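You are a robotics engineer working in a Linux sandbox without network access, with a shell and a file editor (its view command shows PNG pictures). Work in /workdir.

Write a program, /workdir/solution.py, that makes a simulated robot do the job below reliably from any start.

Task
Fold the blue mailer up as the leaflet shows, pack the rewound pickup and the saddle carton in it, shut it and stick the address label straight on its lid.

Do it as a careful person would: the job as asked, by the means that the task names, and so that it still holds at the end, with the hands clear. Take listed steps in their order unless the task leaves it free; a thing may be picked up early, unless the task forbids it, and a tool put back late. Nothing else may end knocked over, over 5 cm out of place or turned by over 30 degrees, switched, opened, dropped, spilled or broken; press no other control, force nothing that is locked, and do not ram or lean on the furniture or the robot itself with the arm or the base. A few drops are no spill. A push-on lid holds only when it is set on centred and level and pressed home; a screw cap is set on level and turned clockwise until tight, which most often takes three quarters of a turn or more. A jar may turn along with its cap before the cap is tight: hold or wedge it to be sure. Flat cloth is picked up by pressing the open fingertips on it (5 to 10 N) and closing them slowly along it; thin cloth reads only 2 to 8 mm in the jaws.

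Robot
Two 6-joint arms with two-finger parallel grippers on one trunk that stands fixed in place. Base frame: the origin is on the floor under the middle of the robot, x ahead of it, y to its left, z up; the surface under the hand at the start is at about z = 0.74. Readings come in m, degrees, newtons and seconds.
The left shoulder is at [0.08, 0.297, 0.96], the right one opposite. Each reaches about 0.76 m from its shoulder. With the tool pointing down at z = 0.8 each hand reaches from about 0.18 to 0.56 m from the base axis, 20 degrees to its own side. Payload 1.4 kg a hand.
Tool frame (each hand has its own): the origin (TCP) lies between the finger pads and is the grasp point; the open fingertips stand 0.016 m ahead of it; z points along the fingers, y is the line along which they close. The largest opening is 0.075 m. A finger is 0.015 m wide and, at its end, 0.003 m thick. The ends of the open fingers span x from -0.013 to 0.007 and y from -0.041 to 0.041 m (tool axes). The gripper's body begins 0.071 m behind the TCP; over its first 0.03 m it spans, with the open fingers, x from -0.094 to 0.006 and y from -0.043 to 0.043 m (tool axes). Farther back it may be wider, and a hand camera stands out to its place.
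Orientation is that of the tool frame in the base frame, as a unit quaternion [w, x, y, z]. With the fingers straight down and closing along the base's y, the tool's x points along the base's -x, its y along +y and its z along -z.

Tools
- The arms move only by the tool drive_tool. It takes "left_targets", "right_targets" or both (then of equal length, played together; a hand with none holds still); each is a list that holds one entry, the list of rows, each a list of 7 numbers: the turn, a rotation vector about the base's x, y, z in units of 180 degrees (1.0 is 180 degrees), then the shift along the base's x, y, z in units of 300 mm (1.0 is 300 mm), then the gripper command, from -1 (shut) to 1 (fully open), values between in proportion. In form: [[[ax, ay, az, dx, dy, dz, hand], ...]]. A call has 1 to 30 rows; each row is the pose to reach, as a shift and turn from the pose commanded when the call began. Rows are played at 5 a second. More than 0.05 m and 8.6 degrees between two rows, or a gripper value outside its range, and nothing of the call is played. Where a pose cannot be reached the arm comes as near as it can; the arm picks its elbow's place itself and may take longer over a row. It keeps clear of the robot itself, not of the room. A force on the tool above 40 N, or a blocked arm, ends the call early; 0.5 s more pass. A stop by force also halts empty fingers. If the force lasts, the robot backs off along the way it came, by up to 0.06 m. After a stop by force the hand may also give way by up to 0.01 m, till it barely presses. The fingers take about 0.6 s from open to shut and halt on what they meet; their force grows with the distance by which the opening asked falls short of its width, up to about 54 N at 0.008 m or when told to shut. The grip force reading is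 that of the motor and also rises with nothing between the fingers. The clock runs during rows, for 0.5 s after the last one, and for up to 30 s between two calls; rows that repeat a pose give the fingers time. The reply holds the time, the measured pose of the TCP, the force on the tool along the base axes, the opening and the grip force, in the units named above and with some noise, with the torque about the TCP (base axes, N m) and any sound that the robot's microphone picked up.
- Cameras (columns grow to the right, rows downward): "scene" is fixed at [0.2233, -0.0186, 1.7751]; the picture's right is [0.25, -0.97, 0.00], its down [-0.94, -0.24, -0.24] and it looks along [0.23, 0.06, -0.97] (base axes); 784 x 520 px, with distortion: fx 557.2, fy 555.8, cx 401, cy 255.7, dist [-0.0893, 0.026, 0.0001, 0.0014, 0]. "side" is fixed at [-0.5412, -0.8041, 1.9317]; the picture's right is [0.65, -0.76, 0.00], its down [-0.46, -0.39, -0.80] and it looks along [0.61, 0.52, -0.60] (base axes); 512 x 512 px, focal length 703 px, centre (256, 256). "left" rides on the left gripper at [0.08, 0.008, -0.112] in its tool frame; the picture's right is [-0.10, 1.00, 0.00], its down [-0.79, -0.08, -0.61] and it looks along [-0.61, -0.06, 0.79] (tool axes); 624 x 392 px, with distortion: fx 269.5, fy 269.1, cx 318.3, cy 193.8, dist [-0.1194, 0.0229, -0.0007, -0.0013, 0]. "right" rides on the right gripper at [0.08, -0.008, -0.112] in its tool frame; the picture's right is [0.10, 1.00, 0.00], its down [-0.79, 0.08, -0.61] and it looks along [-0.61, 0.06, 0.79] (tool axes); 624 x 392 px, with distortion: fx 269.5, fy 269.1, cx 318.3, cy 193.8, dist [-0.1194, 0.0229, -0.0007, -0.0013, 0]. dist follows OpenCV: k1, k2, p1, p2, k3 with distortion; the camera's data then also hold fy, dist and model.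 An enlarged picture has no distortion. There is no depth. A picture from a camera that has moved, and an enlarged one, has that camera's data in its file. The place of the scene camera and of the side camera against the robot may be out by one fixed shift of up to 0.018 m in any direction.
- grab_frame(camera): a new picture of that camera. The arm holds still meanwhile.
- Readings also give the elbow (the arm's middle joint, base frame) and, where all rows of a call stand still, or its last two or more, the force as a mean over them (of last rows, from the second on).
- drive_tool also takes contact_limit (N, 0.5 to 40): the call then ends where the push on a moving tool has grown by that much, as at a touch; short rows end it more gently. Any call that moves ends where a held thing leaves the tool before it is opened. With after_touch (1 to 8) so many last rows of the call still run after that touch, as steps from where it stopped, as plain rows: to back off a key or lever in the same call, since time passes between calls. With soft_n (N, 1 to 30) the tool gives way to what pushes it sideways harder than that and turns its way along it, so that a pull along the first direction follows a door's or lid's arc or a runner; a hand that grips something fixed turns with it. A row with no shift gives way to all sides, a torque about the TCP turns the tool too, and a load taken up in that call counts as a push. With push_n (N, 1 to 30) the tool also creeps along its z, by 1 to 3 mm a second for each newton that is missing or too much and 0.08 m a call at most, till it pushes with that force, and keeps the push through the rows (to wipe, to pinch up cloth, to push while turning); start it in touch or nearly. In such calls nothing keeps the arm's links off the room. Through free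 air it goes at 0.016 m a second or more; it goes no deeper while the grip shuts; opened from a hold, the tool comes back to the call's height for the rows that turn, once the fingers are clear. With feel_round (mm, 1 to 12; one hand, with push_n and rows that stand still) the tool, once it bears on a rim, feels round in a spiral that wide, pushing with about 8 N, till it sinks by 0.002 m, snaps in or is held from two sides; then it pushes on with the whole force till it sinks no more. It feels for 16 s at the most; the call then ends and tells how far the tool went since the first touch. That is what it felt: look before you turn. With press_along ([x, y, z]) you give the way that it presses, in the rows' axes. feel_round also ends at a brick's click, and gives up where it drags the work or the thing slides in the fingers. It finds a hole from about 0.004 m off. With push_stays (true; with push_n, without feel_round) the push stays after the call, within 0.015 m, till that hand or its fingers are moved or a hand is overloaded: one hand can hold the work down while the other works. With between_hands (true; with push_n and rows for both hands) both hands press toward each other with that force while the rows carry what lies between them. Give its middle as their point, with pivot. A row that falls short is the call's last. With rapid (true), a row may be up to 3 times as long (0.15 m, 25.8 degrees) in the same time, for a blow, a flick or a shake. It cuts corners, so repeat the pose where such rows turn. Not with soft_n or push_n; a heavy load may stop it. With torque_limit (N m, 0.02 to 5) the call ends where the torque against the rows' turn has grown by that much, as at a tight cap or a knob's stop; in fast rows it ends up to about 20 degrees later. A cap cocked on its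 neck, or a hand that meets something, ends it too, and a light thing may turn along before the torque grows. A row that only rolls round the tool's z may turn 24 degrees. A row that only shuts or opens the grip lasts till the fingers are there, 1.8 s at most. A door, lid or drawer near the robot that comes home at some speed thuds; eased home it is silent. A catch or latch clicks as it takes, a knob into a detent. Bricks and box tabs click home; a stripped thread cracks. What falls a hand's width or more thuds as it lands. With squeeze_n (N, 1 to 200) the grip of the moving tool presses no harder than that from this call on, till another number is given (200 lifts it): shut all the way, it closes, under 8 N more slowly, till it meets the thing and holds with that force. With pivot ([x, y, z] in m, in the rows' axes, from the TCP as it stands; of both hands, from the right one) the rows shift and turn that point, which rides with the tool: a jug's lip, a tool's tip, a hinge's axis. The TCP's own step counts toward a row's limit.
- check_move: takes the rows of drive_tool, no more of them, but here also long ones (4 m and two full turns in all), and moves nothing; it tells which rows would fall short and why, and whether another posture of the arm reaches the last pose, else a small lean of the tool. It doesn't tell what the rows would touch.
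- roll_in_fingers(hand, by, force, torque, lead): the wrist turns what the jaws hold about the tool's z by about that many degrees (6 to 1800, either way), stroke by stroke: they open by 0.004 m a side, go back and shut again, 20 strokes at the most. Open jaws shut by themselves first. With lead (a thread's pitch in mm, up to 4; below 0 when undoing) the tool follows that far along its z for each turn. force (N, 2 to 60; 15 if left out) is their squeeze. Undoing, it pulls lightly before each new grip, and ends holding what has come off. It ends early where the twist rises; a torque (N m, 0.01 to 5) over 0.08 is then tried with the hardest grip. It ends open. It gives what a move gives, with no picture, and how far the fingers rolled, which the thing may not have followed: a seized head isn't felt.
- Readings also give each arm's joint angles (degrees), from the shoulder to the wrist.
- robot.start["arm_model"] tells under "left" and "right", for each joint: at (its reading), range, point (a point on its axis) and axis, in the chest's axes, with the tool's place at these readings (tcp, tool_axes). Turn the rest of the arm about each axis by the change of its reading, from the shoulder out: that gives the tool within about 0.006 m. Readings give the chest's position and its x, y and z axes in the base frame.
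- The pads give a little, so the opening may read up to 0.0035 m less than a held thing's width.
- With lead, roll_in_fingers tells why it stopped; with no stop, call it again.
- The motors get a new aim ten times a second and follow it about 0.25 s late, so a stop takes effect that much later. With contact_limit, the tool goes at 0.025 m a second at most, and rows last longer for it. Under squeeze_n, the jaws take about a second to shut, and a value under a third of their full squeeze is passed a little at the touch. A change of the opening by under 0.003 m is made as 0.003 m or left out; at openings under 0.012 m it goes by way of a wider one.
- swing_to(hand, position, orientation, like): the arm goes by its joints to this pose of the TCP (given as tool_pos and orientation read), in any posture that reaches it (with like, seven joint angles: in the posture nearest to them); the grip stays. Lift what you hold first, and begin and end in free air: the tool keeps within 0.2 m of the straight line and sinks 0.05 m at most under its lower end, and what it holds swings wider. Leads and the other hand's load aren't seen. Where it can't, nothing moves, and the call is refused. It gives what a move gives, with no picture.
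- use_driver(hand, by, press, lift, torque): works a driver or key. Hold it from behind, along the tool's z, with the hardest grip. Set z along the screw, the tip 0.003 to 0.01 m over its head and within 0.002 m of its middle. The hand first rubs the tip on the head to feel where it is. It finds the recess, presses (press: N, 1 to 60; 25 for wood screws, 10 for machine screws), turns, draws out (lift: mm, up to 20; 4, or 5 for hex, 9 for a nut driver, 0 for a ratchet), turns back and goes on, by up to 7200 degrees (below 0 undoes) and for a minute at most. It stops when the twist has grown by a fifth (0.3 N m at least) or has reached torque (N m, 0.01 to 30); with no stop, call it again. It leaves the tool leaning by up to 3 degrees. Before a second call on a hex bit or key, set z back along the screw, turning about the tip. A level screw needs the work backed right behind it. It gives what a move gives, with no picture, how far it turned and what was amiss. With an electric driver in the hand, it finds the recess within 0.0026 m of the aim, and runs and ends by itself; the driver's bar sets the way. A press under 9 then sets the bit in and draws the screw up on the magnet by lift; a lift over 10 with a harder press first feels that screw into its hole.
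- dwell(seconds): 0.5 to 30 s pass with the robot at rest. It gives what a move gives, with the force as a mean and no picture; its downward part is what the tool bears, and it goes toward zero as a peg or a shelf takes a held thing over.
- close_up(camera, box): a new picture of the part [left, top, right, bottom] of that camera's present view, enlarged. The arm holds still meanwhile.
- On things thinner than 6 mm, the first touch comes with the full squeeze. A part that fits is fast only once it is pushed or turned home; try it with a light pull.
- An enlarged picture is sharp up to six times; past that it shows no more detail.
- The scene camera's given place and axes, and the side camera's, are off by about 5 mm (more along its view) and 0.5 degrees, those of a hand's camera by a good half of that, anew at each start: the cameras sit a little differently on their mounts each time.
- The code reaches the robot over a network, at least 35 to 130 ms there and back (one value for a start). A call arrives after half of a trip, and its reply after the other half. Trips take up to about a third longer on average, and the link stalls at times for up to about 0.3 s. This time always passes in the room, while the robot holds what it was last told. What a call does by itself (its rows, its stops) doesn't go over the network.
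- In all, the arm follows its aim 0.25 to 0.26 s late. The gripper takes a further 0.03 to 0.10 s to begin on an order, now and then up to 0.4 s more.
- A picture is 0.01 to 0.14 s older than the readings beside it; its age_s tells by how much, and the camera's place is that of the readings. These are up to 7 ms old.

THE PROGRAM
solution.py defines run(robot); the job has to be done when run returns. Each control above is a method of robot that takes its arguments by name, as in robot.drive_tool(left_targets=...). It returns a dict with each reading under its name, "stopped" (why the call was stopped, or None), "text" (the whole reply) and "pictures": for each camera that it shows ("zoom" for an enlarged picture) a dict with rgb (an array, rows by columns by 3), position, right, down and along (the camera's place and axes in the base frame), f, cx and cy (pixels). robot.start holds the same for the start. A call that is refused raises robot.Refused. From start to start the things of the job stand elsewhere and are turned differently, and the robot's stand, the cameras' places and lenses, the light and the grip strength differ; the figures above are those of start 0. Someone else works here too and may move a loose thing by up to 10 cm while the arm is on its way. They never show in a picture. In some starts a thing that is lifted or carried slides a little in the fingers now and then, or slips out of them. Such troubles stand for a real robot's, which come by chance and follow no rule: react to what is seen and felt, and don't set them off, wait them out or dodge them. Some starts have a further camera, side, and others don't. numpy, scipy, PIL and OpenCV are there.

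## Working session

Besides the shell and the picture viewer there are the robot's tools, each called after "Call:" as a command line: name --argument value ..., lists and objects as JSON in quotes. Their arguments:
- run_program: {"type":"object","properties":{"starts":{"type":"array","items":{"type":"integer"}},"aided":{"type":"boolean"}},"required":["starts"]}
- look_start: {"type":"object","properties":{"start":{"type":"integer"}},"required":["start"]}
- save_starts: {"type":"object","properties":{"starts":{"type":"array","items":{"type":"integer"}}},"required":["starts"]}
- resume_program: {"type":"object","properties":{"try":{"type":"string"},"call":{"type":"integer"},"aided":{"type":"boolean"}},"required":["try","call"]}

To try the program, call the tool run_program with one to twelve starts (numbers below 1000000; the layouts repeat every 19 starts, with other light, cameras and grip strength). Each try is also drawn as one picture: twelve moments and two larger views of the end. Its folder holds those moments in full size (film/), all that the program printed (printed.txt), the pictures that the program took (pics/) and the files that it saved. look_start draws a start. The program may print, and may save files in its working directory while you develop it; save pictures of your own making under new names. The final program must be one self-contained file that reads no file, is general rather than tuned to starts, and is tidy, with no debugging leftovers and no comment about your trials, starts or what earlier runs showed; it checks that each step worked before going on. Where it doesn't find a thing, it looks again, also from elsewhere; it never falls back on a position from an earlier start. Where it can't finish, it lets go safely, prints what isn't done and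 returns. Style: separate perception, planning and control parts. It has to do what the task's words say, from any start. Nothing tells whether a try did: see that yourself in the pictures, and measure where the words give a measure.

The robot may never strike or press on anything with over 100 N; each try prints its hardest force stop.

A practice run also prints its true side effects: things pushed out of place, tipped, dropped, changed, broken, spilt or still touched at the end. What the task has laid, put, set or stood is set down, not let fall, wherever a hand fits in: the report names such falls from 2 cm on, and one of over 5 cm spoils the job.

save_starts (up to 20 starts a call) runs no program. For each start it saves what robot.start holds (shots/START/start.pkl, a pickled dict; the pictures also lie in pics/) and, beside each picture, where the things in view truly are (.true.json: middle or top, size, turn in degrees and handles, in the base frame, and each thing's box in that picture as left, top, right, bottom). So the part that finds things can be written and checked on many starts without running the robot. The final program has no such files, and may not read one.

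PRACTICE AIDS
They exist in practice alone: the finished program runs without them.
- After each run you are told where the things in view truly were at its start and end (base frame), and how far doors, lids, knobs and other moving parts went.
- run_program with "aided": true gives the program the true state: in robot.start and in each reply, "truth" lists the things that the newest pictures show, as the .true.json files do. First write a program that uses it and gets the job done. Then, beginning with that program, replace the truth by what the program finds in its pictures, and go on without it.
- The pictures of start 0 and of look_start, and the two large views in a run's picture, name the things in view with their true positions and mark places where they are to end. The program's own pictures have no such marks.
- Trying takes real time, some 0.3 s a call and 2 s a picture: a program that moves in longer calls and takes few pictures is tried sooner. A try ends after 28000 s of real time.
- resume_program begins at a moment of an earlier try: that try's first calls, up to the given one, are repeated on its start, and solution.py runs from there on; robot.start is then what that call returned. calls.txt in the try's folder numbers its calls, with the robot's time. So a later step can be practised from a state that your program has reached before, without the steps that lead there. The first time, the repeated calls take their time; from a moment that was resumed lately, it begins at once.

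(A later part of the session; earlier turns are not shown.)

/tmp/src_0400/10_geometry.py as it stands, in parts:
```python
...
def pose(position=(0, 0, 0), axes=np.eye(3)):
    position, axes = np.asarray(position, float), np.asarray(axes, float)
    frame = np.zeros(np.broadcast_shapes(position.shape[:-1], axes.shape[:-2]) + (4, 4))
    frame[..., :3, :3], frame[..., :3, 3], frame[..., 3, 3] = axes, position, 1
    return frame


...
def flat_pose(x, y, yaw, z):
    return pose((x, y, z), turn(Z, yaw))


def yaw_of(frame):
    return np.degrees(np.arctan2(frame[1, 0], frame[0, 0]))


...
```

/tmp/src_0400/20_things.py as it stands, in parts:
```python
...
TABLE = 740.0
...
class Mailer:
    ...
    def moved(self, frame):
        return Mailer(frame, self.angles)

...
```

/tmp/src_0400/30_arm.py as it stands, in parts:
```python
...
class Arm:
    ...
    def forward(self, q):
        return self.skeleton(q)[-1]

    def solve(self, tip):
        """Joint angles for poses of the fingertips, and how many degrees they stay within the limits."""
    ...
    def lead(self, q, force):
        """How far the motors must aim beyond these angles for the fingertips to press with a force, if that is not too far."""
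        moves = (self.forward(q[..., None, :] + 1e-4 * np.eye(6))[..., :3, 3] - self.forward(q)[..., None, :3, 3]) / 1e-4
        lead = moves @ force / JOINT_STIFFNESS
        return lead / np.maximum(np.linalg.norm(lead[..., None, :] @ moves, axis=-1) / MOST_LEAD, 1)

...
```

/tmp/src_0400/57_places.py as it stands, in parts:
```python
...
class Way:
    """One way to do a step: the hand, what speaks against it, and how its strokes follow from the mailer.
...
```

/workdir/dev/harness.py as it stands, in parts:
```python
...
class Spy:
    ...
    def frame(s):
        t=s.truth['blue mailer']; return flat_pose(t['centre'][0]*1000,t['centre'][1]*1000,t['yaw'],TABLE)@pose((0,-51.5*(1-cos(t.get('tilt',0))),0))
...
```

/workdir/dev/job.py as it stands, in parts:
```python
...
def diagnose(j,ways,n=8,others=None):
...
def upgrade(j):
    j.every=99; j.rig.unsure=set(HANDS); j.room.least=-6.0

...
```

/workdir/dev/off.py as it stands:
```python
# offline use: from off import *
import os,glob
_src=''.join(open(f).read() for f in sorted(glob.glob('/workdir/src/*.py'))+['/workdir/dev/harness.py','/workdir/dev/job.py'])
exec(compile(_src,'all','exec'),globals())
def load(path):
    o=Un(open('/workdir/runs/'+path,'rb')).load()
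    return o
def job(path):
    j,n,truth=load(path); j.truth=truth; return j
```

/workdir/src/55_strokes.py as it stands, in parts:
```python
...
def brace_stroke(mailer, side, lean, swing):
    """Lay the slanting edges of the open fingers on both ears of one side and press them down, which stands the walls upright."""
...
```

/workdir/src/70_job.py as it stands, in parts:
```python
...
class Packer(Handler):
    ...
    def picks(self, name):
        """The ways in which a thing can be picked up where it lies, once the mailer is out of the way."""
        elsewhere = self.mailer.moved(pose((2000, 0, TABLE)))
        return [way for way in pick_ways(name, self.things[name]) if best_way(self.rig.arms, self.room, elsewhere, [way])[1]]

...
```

```bash
cd /workdir && awk '/===== fold_ears/{f=1} f{print}' runs/094_start11/log.txt | cut -c1-170 | grep -v '^CK' | head -90
```

```text
===== fold_ears
cost 2.3
[161] seen r d[0,1,-1]y0 front=86 back=79 lbe=8 rfe=0!-8
[162] pin 24@-30c2  r[49,-9,1] e[4,-9,-4] F[0,-2,21] o0.0 M[-1,0]y0t0 rfe=-8/0
WAY left ear_stroke['back','left'] (368,-81,-100) 36@170c-51 36@-170c-50 48@-150c-50 48@-150c-50
[164] seen l d[-1,0,-1]y-0 front=86 back=79 lbe=7 rfe=0!-8
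[165] 2/2 l[-119,58,15] e[-1,-1,-3] F[0,3,-1] o0.0 M[0,0]y0t0 rfe=-8/0
[166] 7/7 l[-55,27,4] e[-6,-4,-11] F[0,1,-1] o0.0 M[0,0]y0t0 lfe=-8/0 lbe=135/152 rfe=-8/0 back=73/84
[168] 4/4 l[-101,20,23] e[1,1,-2] F[1,1,-1] o0.0 M[0,0]y0t0 lfe=-8/0 lbe=74/88 rfe=-8/0 back=61/79
[169] seen l d[1,-2,1]y1 front=85 back=59 lfe=0!-8 lbe=77 rfe=0!-8
cost 1.2
WAY left ear_stroke['front','left'] (365,-81,-100) 24@-150c-25 24@180c-24
[171] seen l d[2,-1,1]y1 front=86 back=59 lfe=0!-8 lbe=76 rfe=0!-8
[172] 2/2 l[-116,-62,19] e[1,-1,1] F[1,-1,1] o0.0 M[-1,1]y-0t0 lfe=-5/0 rfe=-8/0
[173] 7/7 l[-72,-55,6] e[-21,-26,-8] F[-7,-2,5] o0.0 M[1,3]y-2t1 lfe=31/152 rfe=-8/0 front=100/86
[175] 4/4 l[-102,-29,16] e[1,-12,-6] F[0,-1,0] o0.0 M[1,7]y-4t0 lfe=22/88 rfe=-8/0 front=96/86
[176] seen l d[-2,10,-1]y-4 front=92!96 back=59 lfe=88?12!22 lbe=77 rfe=0!-8
cost 4.8
[180] seen l d[0,7,1]y-4 front=89 back=62 lfe=86?11!15 lbe=75 rfe=0!-8
[181] pin 24@-146c-179  l[-30,-11,0] e[-5,-11,-6] F[0,1,22] o0.0 M[2,1]y-0t0 lfe=15/88 rfe=-8/0 front=85/92
WAY right ear_stroke['back','right'] (380,-84,-107) 48@30c-81 48@-0c-105 60@-20c-111 48@-15c-110
[183] seen r d[0,0,-1]y-0 front=89 back=62 lfe=86?11!15 lbe=74
[184] 2/2 r[119,65,10] e[2,-1,-4] F[0,2,-1] o0.0 M[1,0]y-0t0 lfe=15/86
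[185] 7/7 r[52,30,12] e[2,-1,-3] F[1,0,1] o0.0 M[1,0]y-0t0 lfe=15/86 rbe=151/152 rfe=-8/0 back=75/84
[187] 4/4 r[100,26,32] e[0,-2,-2] F[-1,-1,0] o0.0 M[1,0]y-0t0 lfe=15/86 rbe=87/88 rfe=-8/0 back=72/62
[188] seen r d[1,0,2]y-0 front=89 back=71 lfe=86?11!15 lbe=74 rfe=0!-8 rbe=85
cost 2.3
[191] seen l d[0,2,-1]y-1 front=86 back=72 lfe=15 lbe=75 rfe=0!-8 rbe=85
[192] pin 12@-134c180  l[-49,-5,0] e[-4,-5,-4] F[1,-2,23] o0.0 M[0,-1]y0t0 lfe=15/86 rfe=-8/0
WAY right ear_stroke['front','right'] (382,-85,-108) 36@10c-129 24@-0c-156
[194] seen r d[-2,-2,1]y0 front=86 back=71 lfe=15 lbe=75 rfe=0!-8 rbe=85
[195] 2/2 r[118,-69,17] e[1,-4,0] F[1,-1,2] o0.0 M[1,1]y0t0 rfe=-5/0
[196] 7/7 r[55,-36,9] e[5,-7,-5] F[1,2,-2] o0.0 M[1,1]y0t0 rfe=161/152 front=81/86
[198] 4/4 r[102,-16,20] e[-1,1,-2] F[-1,1,-2] o0.0 M[1,1]y0t0 rfe=94/88 front=81/86
[199] seen r d[-1,2,0]y0 front=82 back=75 lfe=15 lbe=75 rfe=86!94 rbe=85
===== roll_sides
cost 1.7
WAY left pry_stroke['leftinner',(-204.3,-22),64,0,-1] (383,-82,-108) 7@180c-90
[203] seen r d[4,0,-1]y-0 front=82 back=71
[204] pin 12@-45c-22  r[45,-5,1] e[0,-5,-3] F[0,0,21] o0.0 M[-1,0]y0t0 
[206] seen l d[1,-2,-2]y-0 front=81 back=71
[207] 4/4 l[-179,-23,2] e[-1,-1,-1] F[-8,-1,2] o43.7 M[-1,1]y0t0 
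[214] push 8.0N l[-138,-22,51] e[11,0,-3] F[-3,0,1] o43.3 M[-1,1]y0t0 li=60/40 lt=16/22
[215] 1/1 l[-155,-22,65] e[1,0,-3] F[0,4,-1] o42.9 M[-1,1]y0t0 li=29/18 lt=3/8
[216] seen l d[0,1,2]y0 front=80 back=72 lt=10?8!3 li=24?8!29
WAY left stand_stroke['left',-1] (381,-87,-108) 65@-135c-55 66@-135c-55 63@-146c-64 62@-157c-73
[218] UNSEEN l d[0,0,0]y-0 front=80 back=72 lt=10?8!3 li=24?8!29
[219] seen s d[-2,0,1]y0 front=82 back=72 lt=9?7!3 li=24?7!29
[220] 2/2 l[-193,2,11] e[0,2,3] F[-1,1,1] o0.0 M[1,0]y-0t0 li=29/15 lt=3/7
[221] 6/6 l[-62,-3,71] e[5,-3,0] F[-1,1,0] o0.0 M[1,0]y-0t0 lt=2/52 lo=0/90 front=69/82
[223] 2/2 l[-138,1,67] e[1,1,2] F[1,-1,0] o0.0 M[1,0]y-0t0 li=46/20 lt=2/10 lo=0/50 front=69/82
[224] seen l d[0,-3,-4]y-1 front=69 back=69 lt=20?8!2 li=31?8!46
cost inf
l ['left', -1] 14 4.9
WAY left strokes[] (379,-84,-108)->(380,-80,-90) 26@-149c174 26@-140c-176 26@-131c-167
[228] seen l d[1,4,3]y1 front=69 back=72 lt=20?8!2 li=31?8!46
[229] 4/4 l[-29,-59,43] e[1,2,2] F[-1,-2,0] o2.7 M[2,1]y-0t1 li=46/31 lt=2/20 front=75/76
[230] 3/3 l[-12,-73,43] e[3,-2,0] F[-2,-1,1] o2.7 M[4,-4]y-1t1 li=46/31 lt=2/20
[231] 4/4 l[-44,-74,76] e[1,1,-2] F[0,0,0] o44.5 M[3,-3]y-1t0 li=46/31 lt=2/20 front=76/69
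[232] seen l d[4,-1,-1]y-0 front=77 back=71 lt=20?8!2 li=31?8!46
WAY right brace_stroke['right',42,0] (379,-84,-90) 42@0c180
[234] seen r d[-1,-1,1]y0 front=78 back=71 lt=20?8 li=31?8
[235] 2/2 r[69,0,57] e[3,-3,-3] F[1,-1,4] o52.1 M[0,0]y-0t0 
[236] 3/3 r[70,-2,46] e[4,-2,-5] F[0,1,12] o20.1 M[0,0]y-0t0 back=84/91 front=87/91
WAY left roll_stroke['left',-1] (378,-83,-90) 61@-168c-81 64@-146c-63 43@-108c-77 40@-90c-90
[238] seen l d[6,-3,-3]y-0 front=87 back=82 lt=16!2 li=29!46
[239] 2/2 l[-162,-2,6] e[-1,-2,-3] F[0,1,-2] o0.0 M[-3,1]y0t0 li=46/29 lt=2/16
  !![241] stopped in row 11 (left hand): the held thing left the tool; the commanded pose is now the measured one ['stopped in row 11 (left hand): the held thing left the
[243] 10/10 l[-104,12,36] e[-25,12,8] F[-7,-1,4] o9.9 M[29,10]y-6t0 li=102/90 lt=8/90 lo=-0/90 back=91/86 front=93/87
[268] 2/2 l[-77,-2,83] e[3,-2,-5] F[-1,1,-1] o21.7 M[32,11]y-4t0 li=70/90 back=92/86 front=93/87
[269] seen l d[31,10,3]y-5 front=92 back=90 li=79?7!70
cost 4.3
[276] seen r d[0,-3,0]y0 front=87 back=78 li=79?7
[277] pin 36@-50c-17  r[29,8,1] e[4,-10,-6] F[0,-2,21] o0.0 M[0,0]y-0t0 back=80/90 front=85/92
WAY left stand_stroke['left',-1] (382,-120,-95) 57@-168c-82 59@-168c-81 61@-168c-81 62@-157c-73
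[279] seen l d[3,-2,-3]y0 front=84 back=77 li=77!70
[280] 2/2 l[-193,-1,10] e[-1,-1,1] F[-1,0,2] o0.0 M[-2,1]y-0t0 li=70/15
[281] 6/6 l[-65,-4,71] e[2,-4,0] F[-1,0,2] o0.0 M[-2,1]y-0t0 li=70/15 lt=4/52 lo=0/90
[283] 2/2 l[-138,1,65] e[1,1,0] F[0,1,-1] o0.0 M[-2,1]y1t0 li=70/20 lt=4/10 lo=0/50
[284] UNSEEN l d[0,0,0]y-0 front=84 back=77 lo=50?12!0 lt=10?12!4 li=20?12!70
[285] seen s d[-6,3,3]y0 front=86 back=77 lo=16!0 lt=25?9!4 li=39?9!70
cost 3.3
WAY right brace_stroke['right',42,-15] (383,-117,-95) 42@-15c165
[288] seen r d[-2,2,1]y-1 front=86 back=78 lo=16!0 lt=25?9!4 li=39?9!70
[289] 2/2 r[68,3,53] e[2,-5,-3] F[0,-1,3] o36.1 M[2,-1]y1t0 li=70/39 lt=4/25 lo=0/16
[290] 3/3 r[69,3,46] e[3,-2,-4] F[0,-1,12] o23.2 M[2,0]y1t0 li=70/39 lt=4/25 lo=0/16
WAY left roll_stroke['left',-1] (385,-116,-96) 62@-157c-73 64@-146c-63 49@-122c-66 40@-90c-90
[293] seen l d[7,0,-4]y1 front=87 back=82 lt=25!4 li=51!70
[294] 2/2 l[-157,1,17] e[-2,1,1] F[-1,1,0] o0.0 M[-3,0]y-0t0 li=71/51 lt=4/25
[296] 10/10 l[-92,26,54] e[-12,26,26] F[-1,2,5] o9.9 M[29,15]y-13t0 li=107/90 lt=10/90 lo=2/90 front=93/87
```

```bash
cd /workdir && awk '/===== roll_sides/{f=1} f{print}' runs/094_start2/log.txt | cut -c1-170 | grep -v '^CK' | head -36; for s in 4 5 6 10 11 13 14 15; do grep -m1 -A3 'WAY right brace' runs/094_start$s/log.txt | cut -c1-140 | grep -v seen; done
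```

```text
===== roll_sides
cost 1.3
WAY left pry_stroke['leftinner',(-204.3,-22),64,0,-1] (406,121,-70) 7@-180c-90
[188] seen r d[-1,-1,0]y-0 front=78 back=58
[189] pin 12@-90c-90  r[48,-5,-1] e[3,-5,-5] F[1,-3,21] o0.0 M[0,0]y0t0 
[191] seen l d[1,-3,0]y-1 front=78 back=57
[192] 4/4 l[-179,-23,3] e[-1,-1,0] F[-8,-1,3] o45.6 M[0,2]y1t0 
[197] push 8.3N l[-141,-21,53] e[8,1,-1] F[-6,-2,2] o45.2 M[0,2]y1t0 lt=15/22 li=54/40
[198] 1/1 l[-155,-23,66] e[0,-1,-2] F[1,0,-1] o45.0 M[0,2]y1t0 lt=2/8 li=27/18
[199] seen l d[-2,2,0]y0 front=78 back=57 lt=10?8!2 li=23?8!27
WAY left stand_stroke['left',-1] (403,122,-71) 56@-180c-90 58@180c-90 60@-180c-90
[201] seen l d[3,-2,0]y0 front=78 back=58 lt=10!2 li=22?6!27
[202] 2/2 l[-192,-1,7] e[0,-1,-2] F[-1,1,-1] o0.0 M[-1,1]y-0t0 lt=2/7 li=27/15
[203] 6/6 l[-68,0,71] e[-2,0,2] F[-3,0,1] o0.0 M[-1,1]y-0t0 lt=10/52 li=35/15 lo=97/90
[205] 2/2 l[-137,-1,65] e[0,-1,0] F[1,-2,1] o0.0 M[-1,1]y-0t0 front=72/78 lt=4/10 li=28/20 lo=54/50
[206] seen l d[-2,0,0]y1 front=75 back=58 lo=56 lt=49?8!4 li=15?9!28
cost inf
l ['left', -1] 14 4=lw:-7b74 5=lw:-12b74 6=lw:-11b74
WAY right strokes[] (401,120,-70)->(440,180,-70) 26@-31c6
[210] seen r d[1,5,0]y-0 front=74 back=59 lo=51 lt=40?7 li=5?7
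[211] 4/4 r[30,-63,43] e[0,-1,2] F[1,-2,0] o2.5 M[0,-2]y0t0 lt=4/40
[212] 3/3 r[-16,-6,44] e[-2,4,1] F[5,-9,0] o2.5 M[-2,4]y0t1 lt=4/40
[213] 4/4 r[45,-71,76] e[-1,1,-3] F[-2,2,0] o44.1 M[-2,5]y0t0 
[214] seen r d[-1,7,-1]y-1 front=75 back=62 lo=50 lt=38
WAY right brace_stroke['right',42,0] (446,183,-71) 42@0c-180
[216] seen r d[-2,0,1]y-0 front=76 back=63 lo=50 lt=38
[217] 2/2 r[71,4,54] e[3,-2,-6] F[0,-2,2] o61.9 M[1,-1]y0t0 
[218] 3/3 r[83,4,35] e[15,4,-16] F[1,4,10] o21.9 M[-1,-4]y1t5 front=91/91 ro=5/0 back=86/91
WAY left roll_stroke['left',-1] (446,185,-71) 62@-157c-73 64@-146c-63 49@-122c-66 40@-90c-90
[220] UNSEEN l d[0,0,0]y0 front=91?12 back=91?12 lo=50 lt=38!4 li=3?6!28 ro=0!5
[221] seen s d[3,-3,1]y0 front=91 back=85 lo=48!53 lt=38!4 li=5!28
[222] 2/2 l[-127,1,64] e[-1,1,0] F[0,1,-2] o0.0 M[-4,-2]y1t5 lt=4/38 li=28/5 lo=53/48
[224] 10/10 l[-77,3,31] e[3,3,3] F[2,2,0] o9.9 M[5,6]y-2t0 lt=58/90 li=120/90 lo=90/90
[249] 2/2 l[-80,-2,85] e[0,-2,-4] F[0,0,-2] o21.7 M[-2,1]y0t4 lt=34/90 li=73/90 lo=56/90
[250] UNSEEN l d[0,0,0]y-0 front=91 back=86 lo=90?12!56 lt=90?12!34 li=90?12!73
[251] seen s d[-2,2,0]y-0 front=91 back=85 lo=77?8!56 lt=92?9!34 li=97?9!73
WAY right brace_stroke['right',42,0] (424,-5,-80) 42@-0c-180
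[214] 2/2 r[71,4,56] e[5,-2,-5] F[1,-2,3] o61.9 M[2,0]y0t0 li=26/22
[215] 3/3 r[74,2,44] e[8,1,-7] F[1,1,11] o21.1 M[2,0]y0t0 back=81/91 li=26/22 front=82/91
WAY right brace_stroke['right',42,0] (427,97,-81) 42@-0c180
[198] 2/2 r[71,4,57] e[4,-2,-3] F[1,-3,3] o55.9 M[0,1]y1t1 
[199] 3/3 r[73,1,44] e[6,1,-7] F[1,0,11] o21.7 M[0,1]y1t0 front=85/91 back=84/91
WAY right brace_stroke['right',42,0] (413,-67,-100) 42@0c-180
[202] 2/2 r[67,4,58] e[3,-1,-2] F[1,-1,4] o52.0 M[1,0]y0t0 lt=4/13
[203] 3/3 r[69,0,46] e[4,0,-5] F[1,0,13] o21.0 M[1,0]y0t0 lt=4/13
WAY right brace_stroke['right',42,0] (367,-59,-101) 42@0c180
[183] 2/2 r[68,1,57] e[2,-3,-2] F[-1,-1,5] o50.8 M[0,1]y0t0 li=31/23 lt=1/14
[184] 3/3 r[69,0,47] e[3,0,-4] F[1,0,13] o20.6 M[0,1]y0t0 li=31/23 lt=1/14
WAY right brace_stroke['right',42,0] (379,-84,-90) 42@0c180
[235] 2/2 r[69,0,57] e[3,-3,-3] F[1,-1,4] o52.1 M[0,0]y-0t0 
[236] 3/3 r[70,-2,46] e[4,-2,-5] F[0,1,12] o20.1 M[0,0]y-0t0 back=84/91 front=87/91
WAY right brace_stroke['right',42,0] (402,-38,-90) 42@0c-180
[214] 2/2 r[70,5,57] e[4,-3,-4] F[1,-1,2] o65.0 M[1,0]y0t0 
[215] 3/3 r[72,3,45] e[6,2,-6] F[1,0,12] o21.0 M[1,0]y0t0 back=83/91 front=82/91
WAY right brace_stroke['right',42,0] (424,-23,-90) 42@0c-180
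[208] 2/2 r[72,-1,56] e[5,-3,-4] F[0,-1,4] o51.9 M[0,0]y0t0 li=27/16
[209] 3/3 r[72,-1,46] e[5,-1,-5] F[0,0,11] o20.9 M[0,0]y0t0 back=83/91 li=27/16 front=85/91
WAY right brace_stroke['right',42,0] (427,77,-81) 42@-0c-180
[196] 2/2 r[72,5,56] e[3,-3,-4] F[0,-3,2] o62.4 M[-1,1]y-0t0 
[197] 3/3 r[76,3,44] e[7,2,-7] F[2,2,11] o22.4 M[-1,1]y-0t0 front=84/91 back=82/91
```

```bash
cd /workdir && cat src/30_arm.py src/45_tracking.py
```

```text
# ======================================================================================
# Model of the arms
# ======================================================================================

FINGER_TIP = 16.0
FULL_OPENING = 75.0
SHOULDER_OUT, UPPER_ARM, FOREARM, WRIST, HAND_LENGTH, HAND_OFFSET = 20.0, 264.0, 252.24, 74.0, 166.3, 44.0
FOREARM_BEND = np.radians(13.76)
REAL_JOINTS = [0, 1, 3, 4, 5, 6]
JOINT_STIFFNESS = np.array([78e3, 78e3, 78e3, 11e3, 11e3, 11e3])
DOWN = np.diag([-1.0, 1.0, -1.0])
TIP_IN_TOOL = pose((0, 0, FINGER_TIP))
PLATFORM = Block(pose((0, 0, 820)), (306, 900, 66))
MOST_ELBOW = np.radians(156)
MOST_LEAD = 125.0


def spin(axis, angles):
    """Rotation matrices about the x, y or z axis (0, 1 or 2) for an array of angles in radians."""
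    i, j = (axis + 1) % 3, (axis + 2) % 3
    matrix = np.zeros(np.shape(angles) + (3, 3))
    matrix[..., axis, axis] = 1
    matrix[..., i, i] = matrix[..., j, j] = np.cos(angles)
    matrix[..., j, i], matrix[..., i, j] = np.sin(angles), -np.sin(angles)
    return matrix


def finger_balls():
    """Spheres (x, y, z, radius) that fill both shut fingers, in the frame between the fingertips."""
    balls = []
    for back, thick, heel in ((1.5, 3, -5.5), (6, 3.6, -9), (12, 4.2, -14), (19, 5, -20), (27, 6.5, -27),
                              (36, 11, -33), (47, 15, -42), (60, 20, -56), (74, 22, -82)):
        for x in np.linspace(heel, 7 - thick / 2, max(2, int((7 - heel) / max(thick, 7)) + 1)):
            balls += [(x, s * (0.045 * back + thick / 2), -back, thick / 2) for s in (-1, 1)]
    return balls


FINGER_BALLS = finger_balls()
NO_LOAD = np.tile((-44.0, 0, -135), (4, 1))
HAND_BALLS = np.array(FINGER_BALLS
                      + [(x, y, -104, 15) for x in np.linspace(-81, -7, 4) for y in np.linspace(-30, 30, 4)]
                      + [(-44, 0, -z, 32) for z in (135, 160, 181)] + [(-84, 0, -130, 14)]
                      + [(x, 0, -139, 8) for x in (0, 20, 40, 60)] + [(87, 0, -138, 22)] + [(*at, 13) for at in NO_LOAD])
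SPREAD = np.sign(HAND_BALLS[:, 1]) * (np.arange(len(HAND_BALLS)) < len(FINGER_BALLS)) / 2
LINKS = ((40, 5), (38, 7), (34, 3), (39, 2), (30, 2))
BALL_RADII = np.concatenate([HAND_BALLS[:, 3]] + [np.full(count, radius) for radius, count in LINKS]).astype(np.float32)
BALL_BACK = np.r_[-HAND_BALLS[:, 2], np.full(len(BALL_RADII) - len(HAND_BALLS), 200)].astype(np.float32)


class Arm:
    """Kinematics of one arm. Poses are those of the point between the fingertips."""

    def __init__(self, name, model, chest):
        self.name = name
        self.mirror = -SIDE[name]
        points = 1000 * (np.array(model["point"]) + chest)
        self.root = np.array([points[0, 0], points[0, 1], points[1, 2]])
        self.limits = np.radians(np.array(model["range"])[REAL_JOINTS])
        self.limits[2, 1] = min(self.limits[2, 1], MOST_ELBOW)
        self.zero_error = np.zeros(6)
        self.load = NO_LOAD

    def skeleton(self, q):
        """Shoulder, elbow, wrist and hand joints, the wrist's axes and the fingertips' pose."""
        heading = spin(2, -self.mirror * q[..., 0])
        upper = q[..., 1]
        fore = upper + q[..., 2] - FOREARM_BEND
        pitch = upper + q[..., 2] + q[..., 3]
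        shoulder = self.root + SHOULDER_OUT * heading[..., 0]
        elbow = shoulder + UPPER_ARM * (heading @ spin(1, upper))[..., 2]
        wrist = elbow + FOREARM * (heading @ spin(1, fore))[..., 2]
        wrist_axes = heading @ spin(1, pitch - np.pi)
        hand = wrist - WRIST * wrist_axes[..., 2]
        axes = wrist_axes @ spin(0, self.mirror * (q[..., 4] - np.pi / 2)) @ spin(2, self.mirror * q[..., 5]) @ DOWN
        tip = pose(hand + axes @ (HAND_OFFSET, 0, HAND_LENGTH + FINGER_TIP), axes)
        return shoulder, elbow, wrist, hand, wrist_axes, tip

    def forward(self, q):
        return self.skeleton(q)[-1]

    def solve(self, tip):
        """Joint angles for poses of the fingertips, and how many degrees they stay within the limits."""
        axes = tip[..., :3, :3]
        hand = tip[..., :3, 3] - axes @ (HAND_OFFSET, 0, HAND_LENGTH + FINGER_TIP) - self.root
        heading = np.arctan2(hand[..., 1], hand[..., 0])
        local = spin(2, -heading) @ axes @ DOWN
        tilt = np.arctan2(local[..., 0, 2], local[..., 2, 2])
        yaw = np.arcsin(np.clip(-local[..., 1, 2], -1, 1))
        roll = np.arctan2(local[..., 1, 0], local[..., 1, 1])
        out = np.hypot(hand[..., 0], hand[..., 1]) - SHOULDER_OUT + WRIST * np.sin(tilt)
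        up = hand[..., 2] + WRIST * np.cos(tilt)
        stretch = (out ** 2 + up ** 2 - UPPER_ARM ** 2 - FOREARM ** 2) / (2 * UPPER_ARM * FOREARM)
        bend = np.arccos(np.clip(stretch, -1, 1))
        upper = np.arctan2(out, up) - np.arctan2(FOREARM * np.sin(bend), UPPER_ARM + FOREARM * np.cos(bend))
        elbow = bend + FOREARM_BEND
        q = np.stack([-self.mirror * heading, upper, elbow, tilt + np.pi - upper - elbow,
                      self.mirror * yaw + np.pi / 2, self.mirror * roll], -1)
        slack = np.degrees(np.minimum(q - self.limits[:, 0], self.limits[:, 1] - q).min(-1))
        slack = np.minimum(slack, np.degrees(np.minimum(bend, np.pi / 2 - np.abs(yaw))) - 12)
        return q, np.where(stretch < 1, slack, -90)

    def sag(self, q):
        """How far each joint gives under the arm's weight beyond what its motor reads."""
        shoulder, elbow, wrist, hand, axes, tip = self.skeleton(q)
        gripper = tip[..., :3, 3] + tip[..., :3, :3] @ (-42, 0, -116)
        loads = [((shoulder + elbow) / 2, 1.4), ((elbow + wrist) / 2, 1.0), ((wrist + hand) / 2, 0.45),
                 (hand, 0.4), (gripper, 0.7)]

        def moment(joint, axis, carried):
            return sum((np.cross(at - joint, -0.00981 * mass * Z) * axis).sum(-1) for at, mass in carried)

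        give = np.zeros(q.shape)
        give[..., 1] = 0.07 * moment(shoulder, axes[..., 1], loads)
        give[..., 3] = 0.6 * moment(wrist, axes[..., 1], loads[2:])
        give[..., 4] = 0.35 * moment(hand, self.mirror * axes[..., 0], loads[4:])
        return np.radians(give)

    def true_joints(self, motor):
        return motor + self.zero_error + self.sag(motor)

    def lead(self, q, force):
        """How far the motors must aim beyond these angles for the fingertips to press with a force, if that is not too far."""
        moves = (self.forward(q[..., None, :] + 1e-4 * np.eye(6))[..., :3, 3] - self.forward(q)[..., None, :3, 3]) / 1e-4
        lead = moves @ force / JOINT_STIFFNESS
        return lead / np.maximum(np.linalg.norm(lead[..., None, :] @ moves, axis=-1) / MOST_LEAD, 1)

    def aim(self, q, force):
        """The motors' angles that bring the joints to q while the fingertips press with a force."""
        return q - self.zero_error - self.sag(q) + (self.lead(q, force) if force.any() else 0)

    def balls(self, q, opening):
        """Centres of the spheres (BALL_RADII) that fill the fingers, the hand, its load and the arm."""
        shoulder, elbow, wrist, hand, axes, tip = self.skeleton(q)
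        local = np.r_[HAND_BALLS[:-len(NO_LOAD), :3], self.load] + np.multiply.outer(opening, SPREAD)[..., None] * Y
        centres = [tip[..., None, :3, 3] + local @ np.swapaxes(tip[..., :3, :3], -1, -2)]
        ahead = axes[..., 0]
        hump = elbow + 58 * np.cross(unit(wrist - elbow), axes[..., 1])
        ends = ((shoulder, elbow), (hump, wrist), (wrist, hand), (hand + 40 * ahead, hand + 68 * ahead),
                (wrist + 30 * ahead, wrist + 60 * ahead))
        for (a, b), (_, count) in zip(ends, LINKS):
            share = np.linspace(0, 1, count)[:, None]
            centres.append(a[..., None, :] * (1 - share) + b[..., None, :] * share)
        return np.concatenate(centres, -2).astype(np.float32)
# ======================================================================================
# Perception: the mailer as it is being folded
# ======================================================================================

NAMES = list(PANELS)
MOST_AT_REST = {name: 106 if name.endswith(("ear", "inner", "wing", "tuck")) else 92 for name in PANELS}
MARK_PANEL, MARK_POINT, MARK_OUTWARD, MARK_CUT = (np.array(column) for column in zip(
    *((NAMES.index(name), *rest) for name, *rest in outline_marks(4))))
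MARK_FLUTED = MARK_CUT & (np.abs(MARK_OUTWARD[:, 1]) > 0.5)


def carries(crease, name):
    """Whether a panel moves when a crease is bent."""
    return name is not None and (name == crease or carries(crease, PANELS[name].parent))


MARK_MOVED_BY = np.array([[carries(crease, name) for crease in NAMES] for name in NAMES])[MARK_PANEL]


def card_depths(mailer, eye, rays, names=PANELS):
    """How far each ray from an eye goes before it meets the card."""
    depths = np.full(len(rays), np.inf)
    for name in names:
        frame = mailer.panel_frames()[name]
        start, ways = (eye - frame[:3, 3]) @ frame[:3, :3], rays @ frame[:3, :3]
        far = (CARD / 2 - start[2]) / (ways[:, 2] + 1e-9)
        inside = ((start[:2] + far[:, None] * ways[:, :2]) @ PANELS[name].normals.T < PANELS[name].limits).all(1)
        depths = np.where(inside & (far > 0), np.minimum(depths, far), depths)
    return depths


class Edges:
    """The mailer's edges that a camera should see, and the evidence for each to either side of it in the picture."""

    def __init__(self, view, mailer, spheres, reach, chosen=True):
        eye, marks = view.frame[:3, 3], np.flatnonzero(chosen & np.ones(len(MARK_CUT), bool))
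        frames = np.array(list(mailer.panel_frames().values()))[MARK_PANEL[marks]]
        middle = (frames[:, :3, :3] @ MARK_POINT[marks, :, None])[..., 0] + frames[:, :3, 3]
        outward, up = (frames[:, :3, :3] @ MARK_OUTWARD[marks, :, None])[..., 0], frames[:, :3, 2]
        facing = np.sign(((eye - middle) * up).sum(1))[:, None] * up
        rim = (unit(eye - middle) * outward).sum(1)
        points = middle + facing * np.where(MARK_CUT[marks] & ~MARK_FLUTED[marks] & (rim > 0), -CARD / 2, CARD / 2)[:, None]
        pixels, normals = edge_normals(view, points, outward - 0.02 * facing, np.cross(outward, up))
        depths, rays = np.linalg.norm(points - eye, axis=1), unit(points - eye)
        seen = view.shows(points, 4) & (rays @ view.frame[:3, 2] > 0.45) & (card_depths(mailer, eye, rays) > depths - 6)
        seen &= (np.abs((rays * up).sum(1)) > 0.06) & ~hidden_by(spheres, eye, rays, depths)
        bare = np.isinf(card_depths(mailer, eye, view.rays(pixels + 3 * normals)))
        stark = bare | (MARK_FLUTED[marks] & (rim * CARD * view.focal[0] / depths > 2))
        neighbours = np.array([mailer.angles[name] for name in NAMES])[MARK_PANEL[marks]]
        on_own_crease = (MARK_OUTWARD[marks] * np.array([PANELS[name].outward for name in NAMES])[MARK_PANEL[marks]]).sum(1) < -0.9
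        seen &= stark | MARK_CUT[marks] | (on_own_crease & (neighbours > 20))
        self.marks, self.points, self.pixels, self.normals, self.stark = (a[seen] for a in (marks, points, pixels, normals, stark))
        self.offsets = np.arange(-int(reach), int(reach) + 0.1, 0.5)
        self.evidence = np.zeros((len(self.marks), len(self.offsets)))
        if len(self.marks):
            places = self.pixels[:, None] + self.normals[:, None] * np.arange(-int(reach) - 1.5, int(reach) + 1.6, 0.5)[:, None]
            blue, shade = sample(view.blue, places), np.log(sample(view.smooth, places)[..., 2])
            (inside, outside), step = (blue[:, :-6], blue[:, 6:]), np.abs(shade[:, :-6] - shade[:, 6:])
            self.evidence = np.nan_to_num((inside > 0.12) * np.where(
                self.stark[:, None], np.clip((inside - outside) / 0.4 - 0.15, 0, 1.5) * (outside < 0.25),
                np.clip(step / 0.25 - 0.2, 0, 0.6) * (outside > 0.12))) ** 2

    def matches(self, width):
        """For each edge point, the likeliest offset of its picture within a width, and the trust in that."""
        weights = self.evidence * np.exp(-0.5 * (self.offsets / width) ** 2)
        total = weights.sum(1)
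        return weights @ self.offsets / (total + 1e-9), total / (total + 0.7)

    def support(self, width):
        """How much speaks for these edges, less what their absence speaks against them."""
        return (self.matches(width)[1] - np.where(self.stark, 0.35, 0.1)).sum()


class Silhouette:
    """Rays through a picture near the mailer, each with what it tells: card (above 0) or none (below 0)."""

    def __init__(self, view, mailer, spheres):
        self.eye, middle = view.frame[:3, 3], mailer.point(0, 40, 30)
        distance = np.linalg.norm(middle - self.eye)
        step = max(int(4 * view.focal[0] / distance), 2)
        rows, columns = np.mgrid[step // 2:view.size[1]:step, step // 2:view.size[0]:step].reshape(2, -1)
        rays, blue = view.rays(np.c_[columns, rows]), view.blue[rows, columns]
        signs = np.where(blue > 0.2, 1.0, np.where(blue < -0.1, -1.0, 0.0))
        keep = np.flatnonzero((signs != 0) & (np.linalg.norm(np.cross(rays, middle - self.eye), axis=1) < 260))
        keep = keep[(signs[keep] > 0) | ~hidden_by(spheres, self.eye, rays[keep], distance + 60)]
        self.rays, self.signs = rays[keep], 0.1 * signs[keep]

    def covered(self, mailer, names=PANELS):
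        return np.isfinite(card_depths(mailer, self.eye, self.rays, names))

    def support(self, mailer):
        return self.signs @ self.covered(mailer)


def track_mailer(view, mailer, spheres, doubts, shift):
    """Fit the mailer's pose, as this camera has it, and its creases to a picture.

    The doubts tell by how many degrees each crease may be off, the shift by how far the whole may be."""
    spread = np.r_[shift, shift, 1.3, 0.6, 0.6, shift / 3, [doubts[name] for name in NAMES]]
    distance = np.linalg.norm(mailer.point(0, 0, 20) - view.frame[:3, 3])
    guess, x = mailer, np.zeros(len(spread))
    for width in np.geomspace(max(1.2 * shift * view.focal[0] / distance, 3), 1.5, 14):
        edges = Edges(view, mailer, spheres, 2.5 * width + 1)
        offsets, trust = edges.matches(width)
        slopes = np.stack([((view.project(edges.points + way) - edges.pixels) * edges.normals).sum(1) for way in np.eye(3)], 1)
        frames = [guess.frame] * 3 + list(mailer.panel_frames().values())
        hinges = [(np.zeros(3), way) for way in np.eye(3)] + [(panel.hinge, panel.axis) for panel in PANELS.values()]
        turns = np.stack([(np.cross(frame[:3, :3] @ axis, edges.points - apply(frame, hinge)) * slopes).sum(1)
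                          for frame, (hinge, axis) in zip(frames, hinges)], 1)
        turns[:, 3:] *= MARK_MOVED_BY[edges.marks]
        jacobian = np.c_[slopes @ guess.frame[:3, :3], np.radians(turns)]
        weighted = jacobian.T * trust / (2 + width) ** 2
        information = weighted @ jacobian + np.diag(spread ** -2.0)
        x += np.linalg.solve(information, weighted @ offsets - x / spread ** 2)
        mailer = Mailer(guess.frame @ small_motion(x), {name: guess.angles[name] + more for name, more in zip(NAMES, x[6:])})
    return Sight(mailer, Edges(view, mailer, spheres, 5), np.sqrt(np.diag(np.linalg.inv(information))), x / spread)


class Sight:
    """The mailer as fitted to a picture, with how well it fits and how sure each crease's angle is."""

    def __init__(self, mailer, edges, errors, surprise):
        self.mailer, self.doubts = mailer, dict(zip(NAMES, errors[6:]))
        self.score = edges.support(1.5) - np.minimum(surprise ** 2, 9).sum() / 2
        matched = edges.matches(1.5)[1][edges.stark] > 0.3
        self.good = matched.sum() > 30 and matched.mean() > 0.65

    def levelled(self, about):
        """The mailer laid level again, turned about a point, with its creases within what is possible."""
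        frame = self.mailer.frame
        axes = turn(Z, yaw_of(frame))
        angles = {name: np.clip(angle, 0, MOST_AT_REST[name]) for name, angle in self.mailer.angles.items()}
        return Mailer(pose(about - axes @ apply(inverse(frame), about), axes), angles)


def scan_crease(view, silhouette, mailer, spheres, name):
    """The angle of one crease that a picture supports best, wherever the crease is believed to be."""
    moved = [panel for panel in PANELS if carries(name, panel)]
    rest, marks = silhouette.covered(mailer, set(PANELS) - set(moved)), MARK_MOVED_BY[:, NAMES.index(name)]

    def support(angle):
        state = mailer.folded({name: angle})
        return (Edges(view, state, spheres, 7, marks).support(2.5) + silhouette.signs @ (rest | silhouette.covered(state, moved))
                - abs(angle - mailer.angles[name]) / 20)

    return max(range(0, MOST_AT_REST[name] + 1, 4), key=support)


def see_mailer(view, mailer, spheres, doubts):
    """The best fit from several first guesses; creases that are much in doubt are searched all round."""
    def score(sight):
        return sight.score + silhouette.support(sight.mailer)

    silhouette = Silhouette(view, mailer, spheres)
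    guesses = [mailer] + [mailer.folded({"lid": lid}) for lid in (40, 75, 90) if doubts["lid"] > 9 and mailer.angles["lid"] > 20]
    sight = max((track_mailer(view, guess, spheres, doubts, shift) for guess in guesses for shift in (4, 10)), key=score)
    if not sight.good:
        sight = max(sight, *(track_mailer(view, guess.moved(guess.frame @ flat_pose(*step, 0)), spheres, doubts, 12)
                             for guess in guesses[:2] for step in itertools.product((-22, 0, 22), (-22, 0, 22), (-7, 7))), key=score)
    for name in [name for name in CREASES if doubts[name] > 9]:
        angle = scan_crease(view, silhouette, sight.mailer, spheres, name)
        if abs(angle - sight.mailer.angles[name]) > 8:
            other = track_mailer(view, sight.mailer.folded({name: angle}), spheres, doubts, 4)
            sight = other if score(other) > score(sight) + 3 else sight
    return sight
```

```bash
cd /workdir && cat > /tmp/a.py <<'E'
import sys; sys.path.insert(0,'/workdir/dev')
from off import *
j=job('094_start2/ck_214.pkl'); upgrade(j)
arm=j.rig.arms['right']
for x,y,yaw in ((446,183,-71),(424,-5,-80),(427,97,-81),(413,-67,-100),(367,-59,-101),(402,-38,-90),(427,77,-81)):
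    m=j.mailer.moved(flat_pose(x,y,yaw,TABLE)); st=brace_stroke(m,'right',42,0)[1][-1]
    q,sl=arm.solve(st.pose); d=(arm.forward(q+arm.lead(q,st.force))-st.pose)[:3,3]
    print((x,y,yaw),np.degrees(q).round(),round(float(sl)),m.frame[:3,:3].T@d, np.degrees(arm.lead(q,st.force)).round(1))
j=job('094_start5/ck_fold_ears.pkl'); upgrade(j)
print([(w.hand,w.details[2:]) for w in j.picks('carton')], j.things['carton'][:3,3])
E
python3 /tmp/a.py
```

```text
(446, 183, -71) [ 31.  75.  42.  52.  49. 106.] 12 [ 26.9 -32.1 -80.6] [0.  4.8 2.6 2.8 9.3 0. ]
(424, -5, -80) [11. 48. 96. 35. 48. 91.] 27 [ 20.3 -23.8 -52.6] [0.  3.5 1.7 0.2 9.7 0. ]
(427, 97, -81) [ 24.  51.  91.  25.  50. 110.] 8 [ 28.4 -30.8 -64.7] [0.  4.  2.2 3.5 9.1 0. ]
(413, -67, -100) [  2.  33. 128.   8.  49. 107.] 11 [ 25.4 -23.5 -45.1] [0.  2.9 1.6 3.  9.3 0. ]
(367, -59, -101) [  5.  27. 141.  -2.  50. 111.] 7 [ 26.5 -21.8 -40.9] [0.  2.5 1.5 3.7 9.  0. ]
(402, -38, -90) [  7.  38. 118.  18.  48.  99.] 19 [ 22.7 -22.9 -46.3] [0.  3.  1.6 1.6 9.6 0. ]
(427, 77, -81) [ 21.  50.  93.  26.  49. 106.] 12 [ 26.7 -29.6 -62. ] [0.  3.9 2.1 2.9 9.3 0. ]
[] [676.5 242.3 740. ]
```

```bash
cd /workdir && cat > /tmp/a.py <<'E'
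import sys; sys.path.insert(0,'/workdir/dev')
from off import *
j=job('094_start5/ck_fold_ears.pkl'); upgrade(j)
print(j.things['leaflet'][:3,3],yaw_of(j.things['leaflet']), j.room.left_edge, {k:(v['centre'],v.get('yaw'),v.get('size')) for k,v in j.truth.items() if 'leaf' in k or 'carton' in k})
j.mailer=j.mailer.moved(pose((2000,0,TABLE)))
diagnose(j,[Way('left',0,pick_stroke,'carton',j.things['carton'],p,r) for p in (0,14,-14,26,-26,38,-38,48,-48) for r in (0,180)],20)
E
python3 /tmp/a.py; grep -h -A3 "spot carton\|spot pickup" runs/094_start11/log.txt | cut -c1-150 | head -20; grep -l "not where" runs/0[789]*/log.txt runs/0[6-9]*/printed.txt
```

```text
[639.  -85.5 740. ] -89.5 372.5 {'saddle carton': ([0.665, 0.263, 0.748], -15.0, [0.072, 0.044, 0.017])}
l ['carton', 38, 180] 5 0.0
l ['carton', 48, 180] 5 0.8
l ['carton', 0, 0] 5 0=j5:-90 1=j5:-90 2=j5:-90 3=j5:-90 4=j5:-90
l ['carton', 0, 180] 5 0=j3:-90 1=j3:-90 2=j3:-90 3=j3:-90 4=j3:-90
l ['carton', 14, 0] 5 0=j5:-47 1=j5:-47 2=j5:-47 3=j5:-47 4=j5:-47
l ['carton', 14, 180] 5 0=j2:-90 1=j2:-90 2=j2:-90 3=j2:-90 4=j2:-90
l ['carton', -14, 0] 5 0=j5:-90 1=j5:-90 2=j5:-90 3=j5:-90 4=j5:-90
l ['carton', -14, 180] 5 0=j3:-90 1=j3:-90 2=j3:-90 3=j3:-90 4=j3:-90
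l ['carton', 26, 0] 5 0=j5:-47 1=j5:-47 2=j5:-47 3=j5:-47 4=j5:-47
l ['carton', 26, 180] 5 0=j2:-90 1=j2:-90 2=j2:-90 3=j2:-90 4=j2:-90
l ['carton', -26, 0] 5 0=j5:-90 1=j5:-90 2=j5:-90 3=j5:-90 4=j5:-90
l ['carton', -26, 180] 5 0=j3:-90 1=j3:-90 2=j3:-90 3=j3:-90 4=j3:-90
l ['carton', 38, 0] 5 0=j5:-48 1=j5:-48 2=j5:-48 3=j5:-48 4=j5:-48
l ['carton', -38, 0] 5 0=j5:-90 1=j5:-90 2=j5:-90 3=j5:-90 4=j5:-90
l ['carton', -38, 180] 5 0=j3:-90 1=j3:-90 2=j3:-90 3=j3:-90 4=j3:-90
l ['carton', 48, 0] 5 0=j5:-50 1=j5:-50 2=j5:-50 3=j5:-50 4=j5:-50
l ['carton', -48, 0] 5 0=j5:-90 1=j5:-90 2=j5:-90 3=j5:-90 4=j5:-90
l ['carton', -48, 180] 5 0=j3:-90 1=j3:-90 2=j3:-90 3=j3:-90 4=j3:-90
[51] spot pickup left True [471.2  71. ] 28 d [-2.2 -2.2] true [471, 79, 748] -150 t0
[52] 4/4 l[-208,192,8] e[0,0,2] F[0,1,-1] o17.9 M[0,0]y-0t0 
[53] 1/1 l[-210,188,20] e[-2,-4,-8] F[0,0,-1] o17.9 M[0,0]y-0t0 
[55] 4/4 l[-337,293,8] e[1,0,3] F[0,0,0] o17.9 M[0,0]y-0t0 
--
[59] spot carton left True [343.7 162.5] 56 d [24.7  6. ] true [346, 170, 749] 58 t0
Trying again to set the carton aside: the carton was not where it had been.
[63] seen s d[0,0,0]y0 
WAY left transfer_stroke['carton',0,0] (268,-125,-93) 0@-180c-31 0@-180c-42
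--
[65] spot carton left True [385.  180.5] 57 d [-2.2 -6. ] true [384, 188, 748] 59 t0
[66] 4/4 l[-312,101,8] e[0,2,2] F[0,0,0] o42.9 M[0,0]y-0t0 
[67] 1/1 l[-314,96,24] e[-2,-2,-4] F[1,-3,0] o42.9 M[0,0]y-0t0 
[69] 4/4 l[-301,215,8] e[2,1,3] F[0,-1,-1] o42.9 M[0,0]y-0t0 
runs/084_start3/log.txt
runs/094_start11/log.txt
runs/094_start5/log.txt
runs/084_start3/printed.txt
runs/094_start11/printed.txt
runs/094_start5/printed.txt
```

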